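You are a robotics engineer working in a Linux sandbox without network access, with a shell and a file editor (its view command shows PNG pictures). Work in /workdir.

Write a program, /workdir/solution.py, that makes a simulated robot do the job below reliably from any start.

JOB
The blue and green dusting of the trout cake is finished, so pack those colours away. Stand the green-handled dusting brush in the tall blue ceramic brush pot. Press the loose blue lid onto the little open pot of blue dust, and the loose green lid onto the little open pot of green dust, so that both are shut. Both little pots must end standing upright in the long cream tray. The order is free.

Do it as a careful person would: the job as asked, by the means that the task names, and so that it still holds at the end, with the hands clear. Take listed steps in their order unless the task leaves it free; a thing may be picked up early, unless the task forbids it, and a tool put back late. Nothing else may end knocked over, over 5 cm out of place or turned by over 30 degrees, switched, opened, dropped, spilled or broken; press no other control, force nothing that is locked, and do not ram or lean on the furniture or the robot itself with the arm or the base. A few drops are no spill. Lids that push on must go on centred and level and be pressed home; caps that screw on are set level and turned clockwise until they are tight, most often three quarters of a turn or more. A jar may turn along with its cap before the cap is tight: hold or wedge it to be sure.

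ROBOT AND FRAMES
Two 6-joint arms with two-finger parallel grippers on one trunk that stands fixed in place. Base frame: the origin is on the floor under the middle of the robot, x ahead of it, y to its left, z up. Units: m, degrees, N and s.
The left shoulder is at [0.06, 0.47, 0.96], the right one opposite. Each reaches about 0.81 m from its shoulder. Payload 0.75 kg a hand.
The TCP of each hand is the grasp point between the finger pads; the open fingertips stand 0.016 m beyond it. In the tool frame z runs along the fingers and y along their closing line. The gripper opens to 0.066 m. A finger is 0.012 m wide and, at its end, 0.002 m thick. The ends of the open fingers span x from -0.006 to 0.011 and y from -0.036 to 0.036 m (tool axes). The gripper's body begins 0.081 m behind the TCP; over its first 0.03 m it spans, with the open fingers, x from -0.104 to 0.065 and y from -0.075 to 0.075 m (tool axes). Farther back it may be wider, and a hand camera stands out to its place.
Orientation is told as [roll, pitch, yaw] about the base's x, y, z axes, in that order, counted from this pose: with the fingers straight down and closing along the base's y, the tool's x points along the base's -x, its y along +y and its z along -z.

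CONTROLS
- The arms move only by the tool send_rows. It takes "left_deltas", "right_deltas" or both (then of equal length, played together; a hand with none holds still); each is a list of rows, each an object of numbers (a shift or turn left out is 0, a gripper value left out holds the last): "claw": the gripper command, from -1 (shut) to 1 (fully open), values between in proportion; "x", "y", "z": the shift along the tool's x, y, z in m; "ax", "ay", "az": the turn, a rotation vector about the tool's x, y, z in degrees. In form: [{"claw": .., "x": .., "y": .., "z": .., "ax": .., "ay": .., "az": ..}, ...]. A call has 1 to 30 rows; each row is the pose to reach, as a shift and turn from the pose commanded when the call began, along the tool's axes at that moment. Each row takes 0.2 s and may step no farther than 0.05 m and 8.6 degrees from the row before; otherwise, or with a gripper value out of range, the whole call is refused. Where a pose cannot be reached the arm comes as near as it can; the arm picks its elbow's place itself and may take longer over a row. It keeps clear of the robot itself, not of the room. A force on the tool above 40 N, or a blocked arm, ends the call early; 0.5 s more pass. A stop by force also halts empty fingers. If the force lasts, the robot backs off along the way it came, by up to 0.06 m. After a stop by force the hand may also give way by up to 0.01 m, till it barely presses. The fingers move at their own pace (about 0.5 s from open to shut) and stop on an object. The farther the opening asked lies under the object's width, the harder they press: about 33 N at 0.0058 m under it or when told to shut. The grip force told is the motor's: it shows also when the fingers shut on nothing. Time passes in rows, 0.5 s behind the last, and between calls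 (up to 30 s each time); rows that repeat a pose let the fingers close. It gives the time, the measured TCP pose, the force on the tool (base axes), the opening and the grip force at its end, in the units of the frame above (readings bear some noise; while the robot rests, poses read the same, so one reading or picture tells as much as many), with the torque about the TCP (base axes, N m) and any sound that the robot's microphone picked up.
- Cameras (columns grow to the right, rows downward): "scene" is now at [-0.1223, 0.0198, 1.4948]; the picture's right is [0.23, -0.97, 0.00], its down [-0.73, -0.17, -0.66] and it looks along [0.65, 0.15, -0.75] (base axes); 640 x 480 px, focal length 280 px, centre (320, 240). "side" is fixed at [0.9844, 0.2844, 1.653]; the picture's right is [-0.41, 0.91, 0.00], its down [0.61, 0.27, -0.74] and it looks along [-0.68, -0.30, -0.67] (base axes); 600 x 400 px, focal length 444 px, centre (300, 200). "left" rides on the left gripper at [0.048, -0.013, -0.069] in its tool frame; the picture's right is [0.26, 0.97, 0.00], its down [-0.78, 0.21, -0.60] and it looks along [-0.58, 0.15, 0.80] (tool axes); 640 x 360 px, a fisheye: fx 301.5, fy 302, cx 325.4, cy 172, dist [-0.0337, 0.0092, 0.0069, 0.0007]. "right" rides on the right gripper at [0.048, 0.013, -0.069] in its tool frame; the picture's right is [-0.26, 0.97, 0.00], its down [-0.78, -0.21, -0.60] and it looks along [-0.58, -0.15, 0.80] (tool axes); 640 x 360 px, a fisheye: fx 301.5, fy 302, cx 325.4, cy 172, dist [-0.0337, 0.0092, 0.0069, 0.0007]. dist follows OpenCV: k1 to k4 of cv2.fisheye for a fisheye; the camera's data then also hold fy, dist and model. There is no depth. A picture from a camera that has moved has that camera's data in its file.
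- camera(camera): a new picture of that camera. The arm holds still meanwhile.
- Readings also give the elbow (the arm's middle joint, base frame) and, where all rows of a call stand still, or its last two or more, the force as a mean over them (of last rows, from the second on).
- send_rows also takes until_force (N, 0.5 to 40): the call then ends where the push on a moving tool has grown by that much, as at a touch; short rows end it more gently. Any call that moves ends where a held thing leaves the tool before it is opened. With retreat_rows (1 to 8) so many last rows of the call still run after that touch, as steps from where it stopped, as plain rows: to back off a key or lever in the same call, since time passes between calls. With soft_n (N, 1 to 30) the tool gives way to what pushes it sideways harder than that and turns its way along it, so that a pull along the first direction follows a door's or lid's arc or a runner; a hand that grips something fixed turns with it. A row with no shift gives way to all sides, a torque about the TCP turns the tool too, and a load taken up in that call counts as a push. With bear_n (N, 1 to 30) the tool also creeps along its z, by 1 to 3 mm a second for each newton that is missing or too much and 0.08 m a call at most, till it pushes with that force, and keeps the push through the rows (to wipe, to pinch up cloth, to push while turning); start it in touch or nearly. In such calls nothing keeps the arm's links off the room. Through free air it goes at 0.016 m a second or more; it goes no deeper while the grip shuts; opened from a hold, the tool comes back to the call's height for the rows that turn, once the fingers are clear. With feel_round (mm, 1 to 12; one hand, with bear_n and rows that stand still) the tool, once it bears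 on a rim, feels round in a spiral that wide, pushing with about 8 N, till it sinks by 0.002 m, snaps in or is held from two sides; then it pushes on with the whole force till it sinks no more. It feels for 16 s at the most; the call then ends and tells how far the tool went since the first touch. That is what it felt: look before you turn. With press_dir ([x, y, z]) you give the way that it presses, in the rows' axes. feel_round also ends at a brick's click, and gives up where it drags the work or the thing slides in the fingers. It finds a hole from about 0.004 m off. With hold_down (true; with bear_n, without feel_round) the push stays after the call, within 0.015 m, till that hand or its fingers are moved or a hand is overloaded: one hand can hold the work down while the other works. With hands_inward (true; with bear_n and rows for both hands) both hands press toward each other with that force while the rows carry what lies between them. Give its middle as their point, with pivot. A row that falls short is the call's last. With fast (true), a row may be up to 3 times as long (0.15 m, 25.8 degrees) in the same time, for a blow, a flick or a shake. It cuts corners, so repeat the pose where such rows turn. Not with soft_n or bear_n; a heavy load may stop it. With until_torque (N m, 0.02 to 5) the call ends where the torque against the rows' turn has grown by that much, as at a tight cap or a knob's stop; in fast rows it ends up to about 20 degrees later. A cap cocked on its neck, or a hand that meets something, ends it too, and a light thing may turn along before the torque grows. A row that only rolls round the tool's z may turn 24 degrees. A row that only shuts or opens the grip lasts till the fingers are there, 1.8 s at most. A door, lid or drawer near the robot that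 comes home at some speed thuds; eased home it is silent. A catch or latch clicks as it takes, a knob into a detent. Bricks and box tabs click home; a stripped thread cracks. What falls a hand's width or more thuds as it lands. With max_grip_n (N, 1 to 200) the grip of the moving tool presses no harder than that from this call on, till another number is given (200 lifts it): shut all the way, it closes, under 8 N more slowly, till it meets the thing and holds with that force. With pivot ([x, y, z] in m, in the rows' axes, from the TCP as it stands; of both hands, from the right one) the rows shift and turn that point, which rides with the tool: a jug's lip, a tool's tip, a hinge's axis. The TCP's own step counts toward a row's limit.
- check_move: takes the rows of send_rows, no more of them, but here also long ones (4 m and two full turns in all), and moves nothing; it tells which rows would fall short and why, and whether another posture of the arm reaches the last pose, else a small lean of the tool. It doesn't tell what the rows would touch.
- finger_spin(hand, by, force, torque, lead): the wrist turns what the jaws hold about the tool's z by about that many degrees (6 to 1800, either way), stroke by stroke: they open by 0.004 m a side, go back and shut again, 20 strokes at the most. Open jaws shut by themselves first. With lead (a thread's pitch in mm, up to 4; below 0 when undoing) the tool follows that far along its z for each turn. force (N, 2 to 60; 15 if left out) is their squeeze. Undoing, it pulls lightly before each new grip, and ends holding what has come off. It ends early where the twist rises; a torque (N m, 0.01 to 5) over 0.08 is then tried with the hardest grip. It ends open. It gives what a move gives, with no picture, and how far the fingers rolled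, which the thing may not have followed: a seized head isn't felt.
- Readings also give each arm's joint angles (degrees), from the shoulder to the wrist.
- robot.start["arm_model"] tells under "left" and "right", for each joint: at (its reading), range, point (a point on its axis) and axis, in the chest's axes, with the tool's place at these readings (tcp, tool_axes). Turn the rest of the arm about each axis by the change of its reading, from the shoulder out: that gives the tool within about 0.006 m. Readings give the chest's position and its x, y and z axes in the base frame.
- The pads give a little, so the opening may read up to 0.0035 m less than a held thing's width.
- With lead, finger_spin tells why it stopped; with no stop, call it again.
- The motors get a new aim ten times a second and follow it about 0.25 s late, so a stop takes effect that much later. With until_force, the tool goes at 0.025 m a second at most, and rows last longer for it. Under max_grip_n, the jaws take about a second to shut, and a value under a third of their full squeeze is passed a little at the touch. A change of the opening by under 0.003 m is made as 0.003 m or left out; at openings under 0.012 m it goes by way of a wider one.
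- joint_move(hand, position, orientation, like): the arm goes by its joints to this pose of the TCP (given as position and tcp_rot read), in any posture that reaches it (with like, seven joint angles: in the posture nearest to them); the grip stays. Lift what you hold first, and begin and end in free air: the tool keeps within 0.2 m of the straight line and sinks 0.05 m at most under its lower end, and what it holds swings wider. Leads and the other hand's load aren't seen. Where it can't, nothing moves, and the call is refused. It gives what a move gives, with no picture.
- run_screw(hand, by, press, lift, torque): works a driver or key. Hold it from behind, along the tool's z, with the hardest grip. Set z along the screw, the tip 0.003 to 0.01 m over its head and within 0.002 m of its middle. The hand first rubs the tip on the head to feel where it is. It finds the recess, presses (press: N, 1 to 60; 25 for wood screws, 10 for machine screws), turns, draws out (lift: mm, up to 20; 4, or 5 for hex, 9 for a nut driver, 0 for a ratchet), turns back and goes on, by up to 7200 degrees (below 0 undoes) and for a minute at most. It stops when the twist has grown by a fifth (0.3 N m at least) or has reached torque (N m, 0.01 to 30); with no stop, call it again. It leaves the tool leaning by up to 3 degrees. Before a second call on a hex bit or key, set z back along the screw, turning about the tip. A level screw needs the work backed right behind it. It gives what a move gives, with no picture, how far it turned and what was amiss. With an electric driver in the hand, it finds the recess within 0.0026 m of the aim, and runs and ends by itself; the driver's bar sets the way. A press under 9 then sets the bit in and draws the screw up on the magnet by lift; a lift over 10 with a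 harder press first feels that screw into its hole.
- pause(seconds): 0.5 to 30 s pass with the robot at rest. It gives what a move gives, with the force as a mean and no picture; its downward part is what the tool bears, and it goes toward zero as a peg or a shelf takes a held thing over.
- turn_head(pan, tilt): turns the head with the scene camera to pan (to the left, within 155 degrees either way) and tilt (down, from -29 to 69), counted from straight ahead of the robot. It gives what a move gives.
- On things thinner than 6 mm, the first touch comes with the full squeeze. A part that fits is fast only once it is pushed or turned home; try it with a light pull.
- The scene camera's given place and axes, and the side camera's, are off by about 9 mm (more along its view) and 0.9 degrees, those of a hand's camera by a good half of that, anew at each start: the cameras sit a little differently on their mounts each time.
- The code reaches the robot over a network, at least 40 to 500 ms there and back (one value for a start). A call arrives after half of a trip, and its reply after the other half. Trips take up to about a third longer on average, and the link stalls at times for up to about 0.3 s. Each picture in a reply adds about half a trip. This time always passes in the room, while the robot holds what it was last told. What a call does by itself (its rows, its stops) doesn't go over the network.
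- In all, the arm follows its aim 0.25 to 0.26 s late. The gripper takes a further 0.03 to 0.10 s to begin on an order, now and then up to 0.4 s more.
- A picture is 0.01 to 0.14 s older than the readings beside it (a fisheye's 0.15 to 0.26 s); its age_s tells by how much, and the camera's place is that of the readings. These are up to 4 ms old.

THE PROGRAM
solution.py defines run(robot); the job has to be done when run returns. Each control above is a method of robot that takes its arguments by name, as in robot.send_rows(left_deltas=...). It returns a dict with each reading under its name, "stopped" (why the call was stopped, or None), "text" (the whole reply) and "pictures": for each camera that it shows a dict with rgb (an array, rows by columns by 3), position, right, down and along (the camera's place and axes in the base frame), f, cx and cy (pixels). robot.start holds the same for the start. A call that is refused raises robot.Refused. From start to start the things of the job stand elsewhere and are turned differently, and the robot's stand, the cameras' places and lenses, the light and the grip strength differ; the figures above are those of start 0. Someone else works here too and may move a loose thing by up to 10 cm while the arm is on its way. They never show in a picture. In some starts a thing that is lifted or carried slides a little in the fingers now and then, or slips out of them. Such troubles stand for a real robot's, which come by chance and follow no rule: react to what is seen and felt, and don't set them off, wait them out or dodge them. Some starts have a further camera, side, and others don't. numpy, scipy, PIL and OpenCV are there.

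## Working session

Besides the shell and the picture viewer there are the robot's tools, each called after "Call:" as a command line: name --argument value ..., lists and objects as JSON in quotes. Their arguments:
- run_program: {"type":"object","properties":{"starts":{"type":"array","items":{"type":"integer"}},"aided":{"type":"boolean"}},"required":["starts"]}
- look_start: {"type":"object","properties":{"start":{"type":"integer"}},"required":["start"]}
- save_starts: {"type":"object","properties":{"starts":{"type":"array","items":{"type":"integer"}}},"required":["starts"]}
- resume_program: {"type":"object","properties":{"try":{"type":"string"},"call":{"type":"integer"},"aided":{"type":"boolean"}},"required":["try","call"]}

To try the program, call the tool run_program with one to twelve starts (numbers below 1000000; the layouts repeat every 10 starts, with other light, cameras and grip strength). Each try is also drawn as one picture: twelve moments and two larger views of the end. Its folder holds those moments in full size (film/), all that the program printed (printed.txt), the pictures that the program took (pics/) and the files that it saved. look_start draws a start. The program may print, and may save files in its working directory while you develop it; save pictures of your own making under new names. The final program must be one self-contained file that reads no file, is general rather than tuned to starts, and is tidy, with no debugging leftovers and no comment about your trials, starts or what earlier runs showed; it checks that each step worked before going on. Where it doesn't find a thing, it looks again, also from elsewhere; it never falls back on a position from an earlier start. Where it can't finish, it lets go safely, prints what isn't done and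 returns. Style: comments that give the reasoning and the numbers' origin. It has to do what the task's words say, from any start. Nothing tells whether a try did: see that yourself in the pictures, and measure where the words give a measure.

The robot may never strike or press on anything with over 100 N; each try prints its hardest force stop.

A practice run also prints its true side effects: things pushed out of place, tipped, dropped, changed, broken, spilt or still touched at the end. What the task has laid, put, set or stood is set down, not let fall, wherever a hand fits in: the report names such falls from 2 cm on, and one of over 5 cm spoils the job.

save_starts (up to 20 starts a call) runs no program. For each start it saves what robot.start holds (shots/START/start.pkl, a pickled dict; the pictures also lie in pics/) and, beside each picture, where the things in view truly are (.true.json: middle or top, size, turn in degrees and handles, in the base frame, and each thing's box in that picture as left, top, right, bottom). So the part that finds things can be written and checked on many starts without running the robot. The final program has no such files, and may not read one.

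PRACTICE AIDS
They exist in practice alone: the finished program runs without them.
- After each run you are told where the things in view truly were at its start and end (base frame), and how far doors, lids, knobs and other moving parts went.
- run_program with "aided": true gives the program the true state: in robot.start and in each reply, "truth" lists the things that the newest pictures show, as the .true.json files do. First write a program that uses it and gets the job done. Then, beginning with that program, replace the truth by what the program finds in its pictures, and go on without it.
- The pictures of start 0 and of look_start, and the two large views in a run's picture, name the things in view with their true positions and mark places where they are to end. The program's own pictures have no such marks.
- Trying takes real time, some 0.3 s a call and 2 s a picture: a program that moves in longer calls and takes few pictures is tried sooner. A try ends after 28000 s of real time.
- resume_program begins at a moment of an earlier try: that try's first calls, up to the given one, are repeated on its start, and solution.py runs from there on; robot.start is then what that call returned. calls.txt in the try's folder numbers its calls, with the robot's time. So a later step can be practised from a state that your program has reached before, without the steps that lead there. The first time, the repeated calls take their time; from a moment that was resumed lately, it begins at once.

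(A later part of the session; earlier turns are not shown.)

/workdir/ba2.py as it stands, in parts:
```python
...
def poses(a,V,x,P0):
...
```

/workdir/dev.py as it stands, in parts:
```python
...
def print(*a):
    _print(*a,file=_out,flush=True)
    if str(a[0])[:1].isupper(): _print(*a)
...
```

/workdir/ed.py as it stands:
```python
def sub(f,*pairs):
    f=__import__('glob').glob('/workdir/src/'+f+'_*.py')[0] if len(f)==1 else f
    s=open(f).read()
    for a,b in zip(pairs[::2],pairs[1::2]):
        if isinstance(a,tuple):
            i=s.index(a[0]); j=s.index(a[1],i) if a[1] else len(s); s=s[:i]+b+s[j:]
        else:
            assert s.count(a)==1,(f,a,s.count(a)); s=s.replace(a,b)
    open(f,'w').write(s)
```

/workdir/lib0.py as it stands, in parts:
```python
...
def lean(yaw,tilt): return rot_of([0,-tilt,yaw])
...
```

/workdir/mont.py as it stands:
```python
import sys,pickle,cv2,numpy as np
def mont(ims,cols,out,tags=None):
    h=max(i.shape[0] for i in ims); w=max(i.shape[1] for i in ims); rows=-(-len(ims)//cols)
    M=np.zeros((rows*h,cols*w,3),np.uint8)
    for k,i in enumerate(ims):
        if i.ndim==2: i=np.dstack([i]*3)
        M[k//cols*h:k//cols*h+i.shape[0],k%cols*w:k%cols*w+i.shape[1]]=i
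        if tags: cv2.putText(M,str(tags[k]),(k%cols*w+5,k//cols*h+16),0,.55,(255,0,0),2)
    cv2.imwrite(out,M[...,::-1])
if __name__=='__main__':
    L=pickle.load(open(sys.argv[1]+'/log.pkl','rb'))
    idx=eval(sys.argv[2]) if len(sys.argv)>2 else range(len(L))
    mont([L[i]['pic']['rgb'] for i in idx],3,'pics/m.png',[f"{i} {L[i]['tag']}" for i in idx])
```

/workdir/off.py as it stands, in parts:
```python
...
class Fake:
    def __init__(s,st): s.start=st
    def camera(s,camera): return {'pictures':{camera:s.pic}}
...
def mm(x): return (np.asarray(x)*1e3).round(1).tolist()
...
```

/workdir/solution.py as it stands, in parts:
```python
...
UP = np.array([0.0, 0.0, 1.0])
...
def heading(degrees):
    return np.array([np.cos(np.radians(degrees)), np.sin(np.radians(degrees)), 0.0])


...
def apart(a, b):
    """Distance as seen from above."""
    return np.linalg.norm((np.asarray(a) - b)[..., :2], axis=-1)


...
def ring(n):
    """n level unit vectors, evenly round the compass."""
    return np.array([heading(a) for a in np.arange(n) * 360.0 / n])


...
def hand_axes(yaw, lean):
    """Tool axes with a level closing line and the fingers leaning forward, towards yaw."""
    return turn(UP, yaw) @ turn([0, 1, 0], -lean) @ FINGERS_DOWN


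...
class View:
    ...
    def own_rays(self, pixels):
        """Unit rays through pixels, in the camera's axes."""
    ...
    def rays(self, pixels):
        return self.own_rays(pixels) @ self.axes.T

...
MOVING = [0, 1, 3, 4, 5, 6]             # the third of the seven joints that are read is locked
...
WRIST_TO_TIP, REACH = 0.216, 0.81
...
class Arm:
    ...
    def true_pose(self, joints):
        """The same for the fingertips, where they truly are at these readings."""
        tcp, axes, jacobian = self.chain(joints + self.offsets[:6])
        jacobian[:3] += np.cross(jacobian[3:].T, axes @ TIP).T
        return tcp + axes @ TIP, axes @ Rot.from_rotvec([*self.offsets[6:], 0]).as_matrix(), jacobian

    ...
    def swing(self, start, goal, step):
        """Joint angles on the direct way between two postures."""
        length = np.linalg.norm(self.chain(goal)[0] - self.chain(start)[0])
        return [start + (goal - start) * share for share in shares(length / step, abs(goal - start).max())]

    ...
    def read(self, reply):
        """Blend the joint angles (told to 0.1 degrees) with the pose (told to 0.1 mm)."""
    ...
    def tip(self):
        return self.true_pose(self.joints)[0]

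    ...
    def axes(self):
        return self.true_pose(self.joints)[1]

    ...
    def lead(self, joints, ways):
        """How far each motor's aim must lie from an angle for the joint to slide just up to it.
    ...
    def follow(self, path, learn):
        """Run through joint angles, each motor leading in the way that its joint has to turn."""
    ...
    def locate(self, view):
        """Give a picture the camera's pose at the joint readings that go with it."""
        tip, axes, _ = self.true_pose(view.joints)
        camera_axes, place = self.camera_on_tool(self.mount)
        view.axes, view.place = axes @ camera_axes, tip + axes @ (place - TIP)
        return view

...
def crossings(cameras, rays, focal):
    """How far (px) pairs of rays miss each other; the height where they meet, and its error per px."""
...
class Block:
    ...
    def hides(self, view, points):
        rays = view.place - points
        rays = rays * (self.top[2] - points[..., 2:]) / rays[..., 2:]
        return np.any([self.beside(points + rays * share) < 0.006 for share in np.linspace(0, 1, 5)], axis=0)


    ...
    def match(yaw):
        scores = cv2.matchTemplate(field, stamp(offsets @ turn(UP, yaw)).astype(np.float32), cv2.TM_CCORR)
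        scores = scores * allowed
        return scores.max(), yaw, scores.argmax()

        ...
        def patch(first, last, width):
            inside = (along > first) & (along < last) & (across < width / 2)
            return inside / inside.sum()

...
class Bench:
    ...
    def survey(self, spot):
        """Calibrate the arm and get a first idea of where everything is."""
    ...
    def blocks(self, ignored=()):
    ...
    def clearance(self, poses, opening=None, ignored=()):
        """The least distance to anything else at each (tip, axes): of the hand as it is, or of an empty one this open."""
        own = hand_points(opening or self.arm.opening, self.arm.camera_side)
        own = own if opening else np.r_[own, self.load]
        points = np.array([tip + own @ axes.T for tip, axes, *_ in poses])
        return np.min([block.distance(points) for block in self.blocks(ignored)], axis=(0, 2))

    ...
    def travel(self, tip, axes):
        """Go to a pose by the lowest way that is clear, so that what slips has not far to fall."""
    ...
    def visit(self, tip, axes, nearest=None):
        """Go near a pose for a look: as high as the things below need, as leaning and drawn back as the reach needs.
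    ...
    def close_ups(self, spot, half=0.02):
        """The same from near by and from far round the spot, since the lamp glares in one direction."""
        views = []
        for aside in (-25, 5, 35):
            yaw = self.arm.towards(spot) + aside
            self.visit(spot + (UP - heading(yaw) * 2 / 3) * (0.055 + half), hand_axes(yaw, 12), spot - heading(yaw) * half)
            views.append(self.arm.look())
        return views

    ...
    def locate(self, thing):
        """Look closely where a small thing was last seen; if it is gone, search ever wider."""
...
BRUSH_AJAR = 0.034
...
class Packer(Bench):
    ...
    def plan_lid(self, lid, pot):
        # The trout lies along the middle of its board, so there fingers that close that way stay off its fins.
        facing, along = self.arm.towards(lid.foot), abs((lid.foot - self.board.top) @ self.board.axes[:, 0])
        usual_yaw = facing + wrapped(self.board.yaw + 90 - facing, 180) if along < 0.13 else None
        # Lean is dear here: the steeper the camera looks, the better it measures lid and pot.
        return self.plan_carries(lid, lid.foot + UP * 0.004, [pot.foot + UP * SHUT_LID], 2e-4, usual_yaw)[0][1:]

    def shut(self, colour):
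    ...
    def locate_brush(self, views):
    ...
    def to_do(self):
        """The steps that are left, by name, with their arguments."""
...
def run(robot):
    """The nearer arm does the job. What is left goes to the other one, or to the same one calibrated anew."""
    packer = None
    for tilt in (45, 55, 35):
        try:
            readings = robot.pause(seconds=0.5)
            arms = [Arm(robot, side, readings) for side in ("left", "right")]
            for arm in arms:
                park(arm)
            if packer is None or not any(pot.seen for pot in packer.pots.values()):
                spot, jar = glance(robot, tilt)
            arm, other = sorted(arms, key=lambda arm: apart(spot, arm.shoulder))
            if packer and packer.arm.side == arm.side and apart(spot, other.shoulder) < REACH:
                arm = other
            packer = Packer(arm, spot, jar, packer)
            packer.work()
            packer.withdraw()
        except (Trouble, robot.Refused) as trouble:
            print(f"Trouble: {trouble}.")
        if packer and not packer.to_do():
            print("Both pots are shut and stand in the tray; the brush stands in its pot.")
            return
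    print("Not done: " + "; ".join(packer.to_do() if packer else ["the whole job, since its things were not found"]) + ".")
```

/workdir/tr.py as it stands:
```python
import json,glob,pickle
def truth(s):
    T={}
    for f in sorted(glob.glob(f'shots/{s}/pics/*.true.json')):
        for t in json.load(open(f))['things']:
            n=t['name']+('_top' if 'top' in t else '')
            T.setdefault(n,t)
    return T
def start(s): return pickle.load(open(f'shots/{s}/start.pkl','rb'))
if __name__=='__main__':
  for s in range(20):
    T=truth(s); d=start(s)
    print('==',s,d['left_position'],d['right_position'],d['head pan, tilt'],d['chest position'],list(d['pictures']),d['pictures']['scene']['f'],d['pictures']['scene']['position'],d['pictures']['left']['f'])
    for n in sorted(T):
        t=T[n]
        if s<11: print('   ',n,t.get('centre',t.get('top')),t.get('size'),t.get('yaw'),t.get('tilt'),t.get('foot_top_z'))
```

```bash
cd /workdir && cat > e10.py <<'E'
from ed import sub
sub('a',
('"""Pack away','import collections'),
'''"""Pack away the blue and green cake dust: lids on, pots into the tray, brush into its pot.

A lid has little more than 1 mm of play on its pot, while the joints read up to 6 degrees off. So the
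head's camera only tells which arm is nearer. That arm calibrates itself from its hand's pictures,
finds each thing with the same camera just before it handles it, and checks each step afterwards.

Lengths are in m, in the base frame. Joint angles are in radians; yaws and leans in degrees.
A thing's "foot" is the middle of its underside. The "jar" is the tall brush pot.
"""
''',
('    def rays(self','    def sees'),'',
'''        # Logarithms make contrasts and colour differences independent of the exposure.
''','''        # Logarithms make contrasts and colour differences independent of the exposure; 0.1 is a step of 10 %.
        # The blur and the 8 grey levels keep the grain of dark parts from counting as contrast.
''')
sub('b',
'''        self.force = np.array(told.get("mean force", told["force"]))
''','''        self.force = np.array(told.get("mean force", told["force"])) #dev
''',
'def send(self, aims, **options):','def send(self, aims):',': rows}, **options))',': rows}))',
'def grip(self, opening, force=200):\n','def grip(self, opening):\n        """Three rows cover the gripper\'s delay and its half second of travel."""\n',', max_grip_n=force','',
'OPEN = 0.066\n','OPEN = 0.066                            # the gripper\'s full opening\n',
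'WRIST_TO_TIP, REACH = 0.216, 0.81\n','WRIST_TO_TIP, REACH = 0.216, 0.81       # from the arm\'s model\n',
"np.radians(model[\"range\"])[MOVING] + np.radians([3, -3])","np.radians(model[\"range\"])[MOVING] + np.radians([3, -3])  # room for the motors' lead",
'''        self.snapped = False
''','''        self.snapped = False            # whether the microphone has heard a lid go home
''',
'''        self.aim = self.joints.copy()
        self.aim_known = False
''','''        self.aim, self.aim_known = self.joints.copy(), False
''',
'''            if self.tip[2] - tip[2] > 0.009:
''','''            if self.tip[2] - tip[2] > 0.007:  # more than a load can slide, less than the tray's rim is high
''',
'''            if self.tip[2] - tip[2] + beyond > 0.0024:
''','''            if self.tip[2] - tip[2] + beyond > 0.0024:  # a sticking joint leaves it up to 2 mm behind
''',
'''        return self.locate(view)


''','''        return self.locate(view)


''')
sub('c',
'''    """Mark the wedge that each finger hides, and the corners outside the lens's circle."""''',
'''    """Mark the wedge that each finger hides, and the corners outside the lens's circle of 318 px."""''',
'''        out = [mount / [5, 5, 5, 0.4, 0.4, 0.4]]
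''','''        out = [mount / [5, 5, 5, 0.4, 0.4, 0.4]]  # the mount's stated errors, in mm and degrees
''',
'''    for reach in (12, 8, 4, 2):
''','''    for reach in (12, 8, 4, 2):  # px; edges of under 25 grey levels are a finger before something as dark
''',
'''    sift = cv2.SIFT_create(1500, contrastThreshold=0.012)
''','''    sift = cv2.SIFT_create(1500, contrastThreshold=0.012)  # low, for the worktop's faint speckles
''',
'''            sure = (two''','''            # Lowe's ratio test, and each must be the other's best match.
            sure = (two''',
'''                slopes[:, np.arange(len(pairs)), pairs[:, end], joint] = (crossings(mixed, rays, focal) - now)[:2] / 1e-6
''','''                change = crossings(mixed, rays, focal) - now
                slopes[:, np.arange(len(pairs)), pairs[:, end], joint] = change[:2] / 1e-6
''',
'''        on_top = (abs(miss)''','''        # Once the rays meet, the commonest height near the guess is the worktop's.
        on_top = (abs(miss)''',
'    return x[-1]\n','    return x[-1]\n\n')
sub('d',
('BOARD_HEIGHT =','def tint'),
'''# The things' sizes, measured in close-ups.
BOARD_HEIGHT = 0.049                       # the cake board's top, on its turntable, over the worktop
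LID_RADIUS, LID_HEIGHT = 0.017, 0.0052
DISC_RADIUS, DISC_HEIGHT = 0.0119, 0.0025  # the coloured disc in the clear lid
POT_RADIUS, POT_HEIGHT = 0.0155, 0.0285
DUST_HEIGHT = 0.011
SHUT_LID = 0.0248                          # a shut lid's lower edge over the pot's foot
BLUENESS = {"blue": 1, "green": -1}        # the green is an olive, so it lacks blue; board and cake do not

# A score is 1 where a thing shows all round with the contrast that it has in dull light; those contrasts
# are the divisors in the scoring functions. Glare or a finger may take over half of that away.
SHOWS = 0.35
FITS = 0.55  # share of an outline's edges; another round thing of that size can match up to half of them


''',
'''    dust = np.r_[ring(6)''','''    # Points well inside the dust, on its surface and under it, against a ring 10 mm outside the pot.
    dust = np.r_[ring(6)''',
'''    """The best of these places, and its score."""''','''    """The best of these places, and its weighted score."""''',
'''def outline_points(view, outline, foot, axes=np.eye(3), wider=0.0):
''','''def outline_points(view, outline, foot, axes=np.eye(3), wider=0.0):
    """An outline's points in the room, turned to face this camera."""
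''',
'''def outline_pixels(view, outline, foot, axes=np.eye(3)):
''','''def outline_pixels(view, outline, foot, axes=np.eye(3)):
    """The same in the picture, with normals that point outwards."""
''',
'''    rises = np.arange(''','''    # First try every place out to two sigmas, in steps of about 2 px, so as not to settle on a wrong edge.
    rises = np.arange(''',
'''seen & (rise > 0.04)))
''','''seen & (rise > 0.04)))  # less is grain
''')
sub('e',
'# Lengths, widths and heights (m) of the things, as measured.','# The things\' measured sizes. Heights count from the worktop.',
'''  # "jar" is the tall brush pot''','',
'''    def hides(self, view, points):
''','''    def hides(self, view, points):
        """Whether the lines of sight to points pass through it, or within 6 mm: its place is no surer."""
''',
'''        blue = cv2.GaussianBlur(''','''        # White and cream differ most from beige in blue. The tray's edge is fainter than the board's.
        blue = cv2.GaussianBlur(''',
'''    """A pale rectangle on the beige worktop, at the grid's height, and how well (0 to 1) it shows."""''',
'''    """The board or (walled) the tray: a pale rectangle at the grid's height, and how well (0 to 1) it shows."""''',
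'''        green = 0.7 * patch(''','''        # The ferrule is not green, and with the dark tuft it tells which way the brush points.
        green = 0.7 * patch(''')
sub('f',
'''            if score > 0.35:
''','''            if score > SHOWS:
''','score > 0.35 and share > 0.55','score > SHOWS and share > FITS',
'''        if self.brush_up:
''','''        if self.brush_up:  # it may lean any way, as far as the jar's mouth lets it
''',
'''        if self.tray:
            for axis''','''        if self.tray:  # its four walls
            for axis''',
'''    def blocks(self, ignored=()):
''','''    def blocks(self, ignored=()):
        """All that the hand must keep clear of."""
''',
'"""The least distance to anything else at each (tip, axes): of the hand as it is, or of an empty one this open."""',
'"""The least distance to anything at each (tip, axes): of the hand as it is, or of an empty one this open."""',
'''            if self.clearance([arm.true_pose(joints) for''','''            # Clear means by 10 mm, or by as much as at the way's tighter end.
            if self.clearance([arm.true_pose(joints) for''',
'''        arm.follow([joints for a, b in zip(stops, stops[1:]) if (a != b).any() for joints in arm.swing(a, b, 0.025)], True)
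''','''        legs = [arm.swing(a, b, 0.025) for a, b in zip(stops, stops[1:]) if (a != b).any()]
        arm.follow(sum(legs, []), learn=True)
''',
('        """Go near a pose for a look','        for _ in range(100)'),
'''        """Go near a pose for a look: higher if things below need that, leaning and drawn back if the reach does.

        The picture ends 0.02 m behind the fingers' line, so they lean only while the nearest point
        to be shown stays in it.
        """
''',
'''        if score < 0.15:
''','''        if score < 0.15:  # the trout, the painted water and the picture's edge hide most of its outline
''',
'''        if score > 0.12:
''','''        if score > 0.12:  # one corner in sight is enough
''',
'''            if its_score * (1.2''','''            # The part in sight can look alike for a tray turned crosswise, so that needs the larger lead.
            if its_score * (1.2''',
'''        if score > 0.25:
            self.tray = tray
        return score > 0.25
''','''        if score > PARTLY_SHOWS:
            self.tray = tray
        return score > PARTLY_SHOWS
''',
'least=0.25','least=PARTLY_SHOWS',
'''        rooms = np.minimum(-self''','''        # The tray's wall takes up 4 mm, and the board's edge is known to 2 mm.
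        rooms = np.minimum(-self''',
'''        """Look closely where a small thing was last seen; if it is gone, search ever wider."""''',
'''        """Look closely where a small thing was last seen; then as far as someone may move it, then farther."""''',
'''        """Returns the pictures that show it."""
        near = self.tray_floor''','''        """Look for the tray, ever wider. Returns the pictures that show it."""
        near = self.tray_floor''',
'''        """Returns the pictures that show it."""
        for half''','''        """Look for the jar, ever wider. Returns the pictures that show it."""
        for half''',
'''        self.survey(spot)
''','''        self.survey_views = self.survey(spot)
''','        self.survey_views = views\n','',
'"""Calibrate the arm and get a first idea of where everything is."""','"""Calibrate the arm and get a first idea of where everything is. Returns the pictures."""',
'''                thing.foot, thing.seen = foot, True

    # Room''','''                thing.foot, thing.seen = foot, True
        return views

    # Room''',
'''out of the head's view
''','''out of the head's view
PARTLY_SHOWS = 0.25                  # the score of a tray or jar that is half hidden
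''')
sub('b','z - self.tip[2]), 0.01), False)','z - self.tip[2]), 0.01), learn=False)')
sub('g',
('    taken_from = None','    # Choosing'),
'''    def __init__(self, arm, spot, jar, earlier):
        super().__init__(arm, spot, jar, earlier)
        self.taken_from = None     # the pose in which the hand took what it holds
        self.held = None           # the foot of a held lid or pot, from the fingertips in tool axes
        self.width = None          # of the held thing
        self.jar_from_head = None  # where the head's camera last saw the jar
        self.blocked = []          # places in the tray that the hand did not get down to
        self.brush_done = False

''',
'        self.blocked += place,\n','        self.blocked.append(place)\n','        self.blocked = self.blocked[:-1]\n','        self.blocked.pop()\n',
'BRUSH_AJAR = 0.034\n','BRUSH_WIDTH, BRUSH_AJAR = 0.009, 0.034  # at the grip; 12 mm of play on each side\n','"the brush", 0.009','"the brush", BRUSH_WIDTH',
'''        for best in np.argsort(-merits):
''','''        for best in np.argsort(-merits):  # the blocks are up to 3 mm fuller than the things, at their edges
''',
'''        if share < 0.3 or apart(foot, thing.foot) > 0.0045:
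''','''        if share < SHOWS or apart(foot, thing.foot) > 0.0045:  # the fingers' play, and the fit's error
''',
'share > 0.35 and lean_of','share > SHOWS and lean_of','0.002)[1] < 0.35','0.002)[1] < SHOWS','0.008)[1] > 0.35','0.008)[1] > SHOWS',
'''    def plan_lid(self, lid, pot):
''','''    def plan_lid(self, lid, pot):
        """The hand's axes at the lid and at its pot."""
''',
'''    def shut(self, colour):
''','''    def shut(self, colour):
        """Press the lid on where the pot stands, so that no dust is carried in an open pot."""
''',
'''        merits = np.minimum([plan[0]''','''        # The pot wants 5 mm more room than the hand, since it would tip on the tray's sloping wall.
        merits = np.minimum([plan[0]''',
'''    def locate_brush(self, views):
''','''    def locate_brush(self, views):
        """The handle's tip and the bristles' heading. Even a faint sign in the last pictures aims the next ones."""
''',
'''            if score > 0.6:
''','''            if score > 0.6:  # most of the handle
''',
'''apart(before, now) < 0.018):
''','''apart(before, now) < 0.018):  # half the mouth's radius
''',
'''                room = self.clearance(poses[:3]''','''                # Room counts most; then a camera that faces the handle, little swing, and a middling lean.
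                room = self.clearance(poses[:3]''',
'''    reach = reach[abs(reach[:, 0] - 0.53) < 0.3]
''','''    reach = reach[abs(reach[:, 0] - 0.53) < 0.3]  # the strip of worktop that the arms reach
''',
'''    print("Not done: " + "; ".join(packer.to_do() if packer else ["the whole job, since its things were not found"]) + ".")''',
'''    left_over = packer.to_do() if packer else ["the whole job, since its things were not found"]
    print(f"Not done: {'; '.join(left_over)}.")''')
E
python3 e10.py && ./mk final && awk 'length>120{print FNR": "length}' solution.py; python3 - <<'E'
s=open('/workdir/off.py').read()
s+='''View.rays=lambda s,p:s.own_rays(p)@s.axes.T
'''
open('/workdir/off.py','w').write(s)
E
grep -n -B3 -A1 '^# -----' solution.py | grep -v '^--' | cut -c1-60 | head -50
```

```text
1598 solution.py
1041: 123
86-    return np.degrees(np.arccos(np.clip(-axes[2, 2], -1, 
87-
88-
89:# -------------------------------------------------------
90-
148-    return pixels + normals * (weight @ t / (weight.sum(
149-
150-
151:# ------------------------------------------------------
152-
424-        return self.locate(view)
425-
426-
427:# ------------------------------------------------------
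428-
585-    return x[-1]
586-
587-
588:# ------------------------------------------------------
589-
712-
713-
714-
715:# ------------------------------------------------------
716-
858-    return middle - heading(yaw) * BRUSH_LENGTH / 2, yaw
859-
860-
861:# ------------------------------------------------------
862-
1149-        raise Trouble("the brush pot was not found")
1150-
1151-
1152:# -----------------------------------------------------
1153-
```

```bash
cd /workdir && grep -h '^take' runs/02[67]_start38/dev.txt | awk '{printf "%s ",$(NF-2)}'; cat > e11.py <<'E'
from ed import sub
s=open('src/d_small.py').read(); open('src/d_small.py','w').write(s.rstrip('\n')+'\n\n')
s=open('src/e_big.py').read(); open('src/e_big.py','w').write('\n'+s.lstrip('\n'))
sub('f','''            self.visit(spot + (UP - heading(yaw) * 2 / 3) * (0.055 + half), hand_axes(yaw, 12), spot - heading(yaw) * half)
''','''            tip = spot + (UP - heading(yaw) * 2 / 3) * (0.055 + half)  # this puts the spot mid-picture
            self.visit(tip, hand_axes(yaw, 12), spot - heading(yaw) * half)
''','this puts the spot mid-picture','the spot then shows just ahead of the fingers')
sub('g','''        for best in np.argsort(-merits):  # the blocks are up to 3 mm fuller than the things, at their edges
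''','''        for best in np.argsort(-merits):  # an overlap of 3 mm is within the models' errors: at worst a graze
''',
'''    for tilt in (45, 55, 35):
''','''    for tilt, change_arms in ((45, False), (55, True), (35, False)):
''','if packer and packer.arm.side == arm.side and apart','if change_arms and apart')
E
python3 e11.py; ./mk final; awk 'length>120{print FNR": "length}' solution.py; ./mk; python3 - <<'E'
from tr import *
import os,numpy as np,collections
D=collections.defaultdict(list)
for s in sorted(map(int,os.listdir('shots'))):
    T=truth(s)
    if 'blue dust pot' in T: D[s%10].append((s,np.array(T['blue dust pot']['centre'][:2])))
for k,v in sorted(D.items()):
    m=np.median([p for s,p in v],0); print(k,len(v),m,[(s,p.tolist()) for s,p in v if np.linalg.norm(p-m)>.01])
E
```

```text
0.84 0.7 0.71 0.72 0.81 0.94 0.63 0.74 0.88 1598 solution.py
1670 solution.py
0 6 [0.619 0.192] []
1 6 [0.602 0.23 ] []
2 11 [ 0.566 -0.547] []
3 5 [0.633 0.158] []
4 6 [0.564 0.252] []
5 5 [0.564 0.272] [(15, [0.576, 0.172]), (55, [0.576, 0.172])]
6 6 [0.651 0.227] [(56, [0.6, 0.178]), (66, [0.6, 0.178])]
7 7 [0.662 0.235] []
8 22 [ 0.567 -0.151] [(48, [0.596, 0.148]), (208, [0.596, 0.148])]
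9 6 [0.581 0.191] []
```

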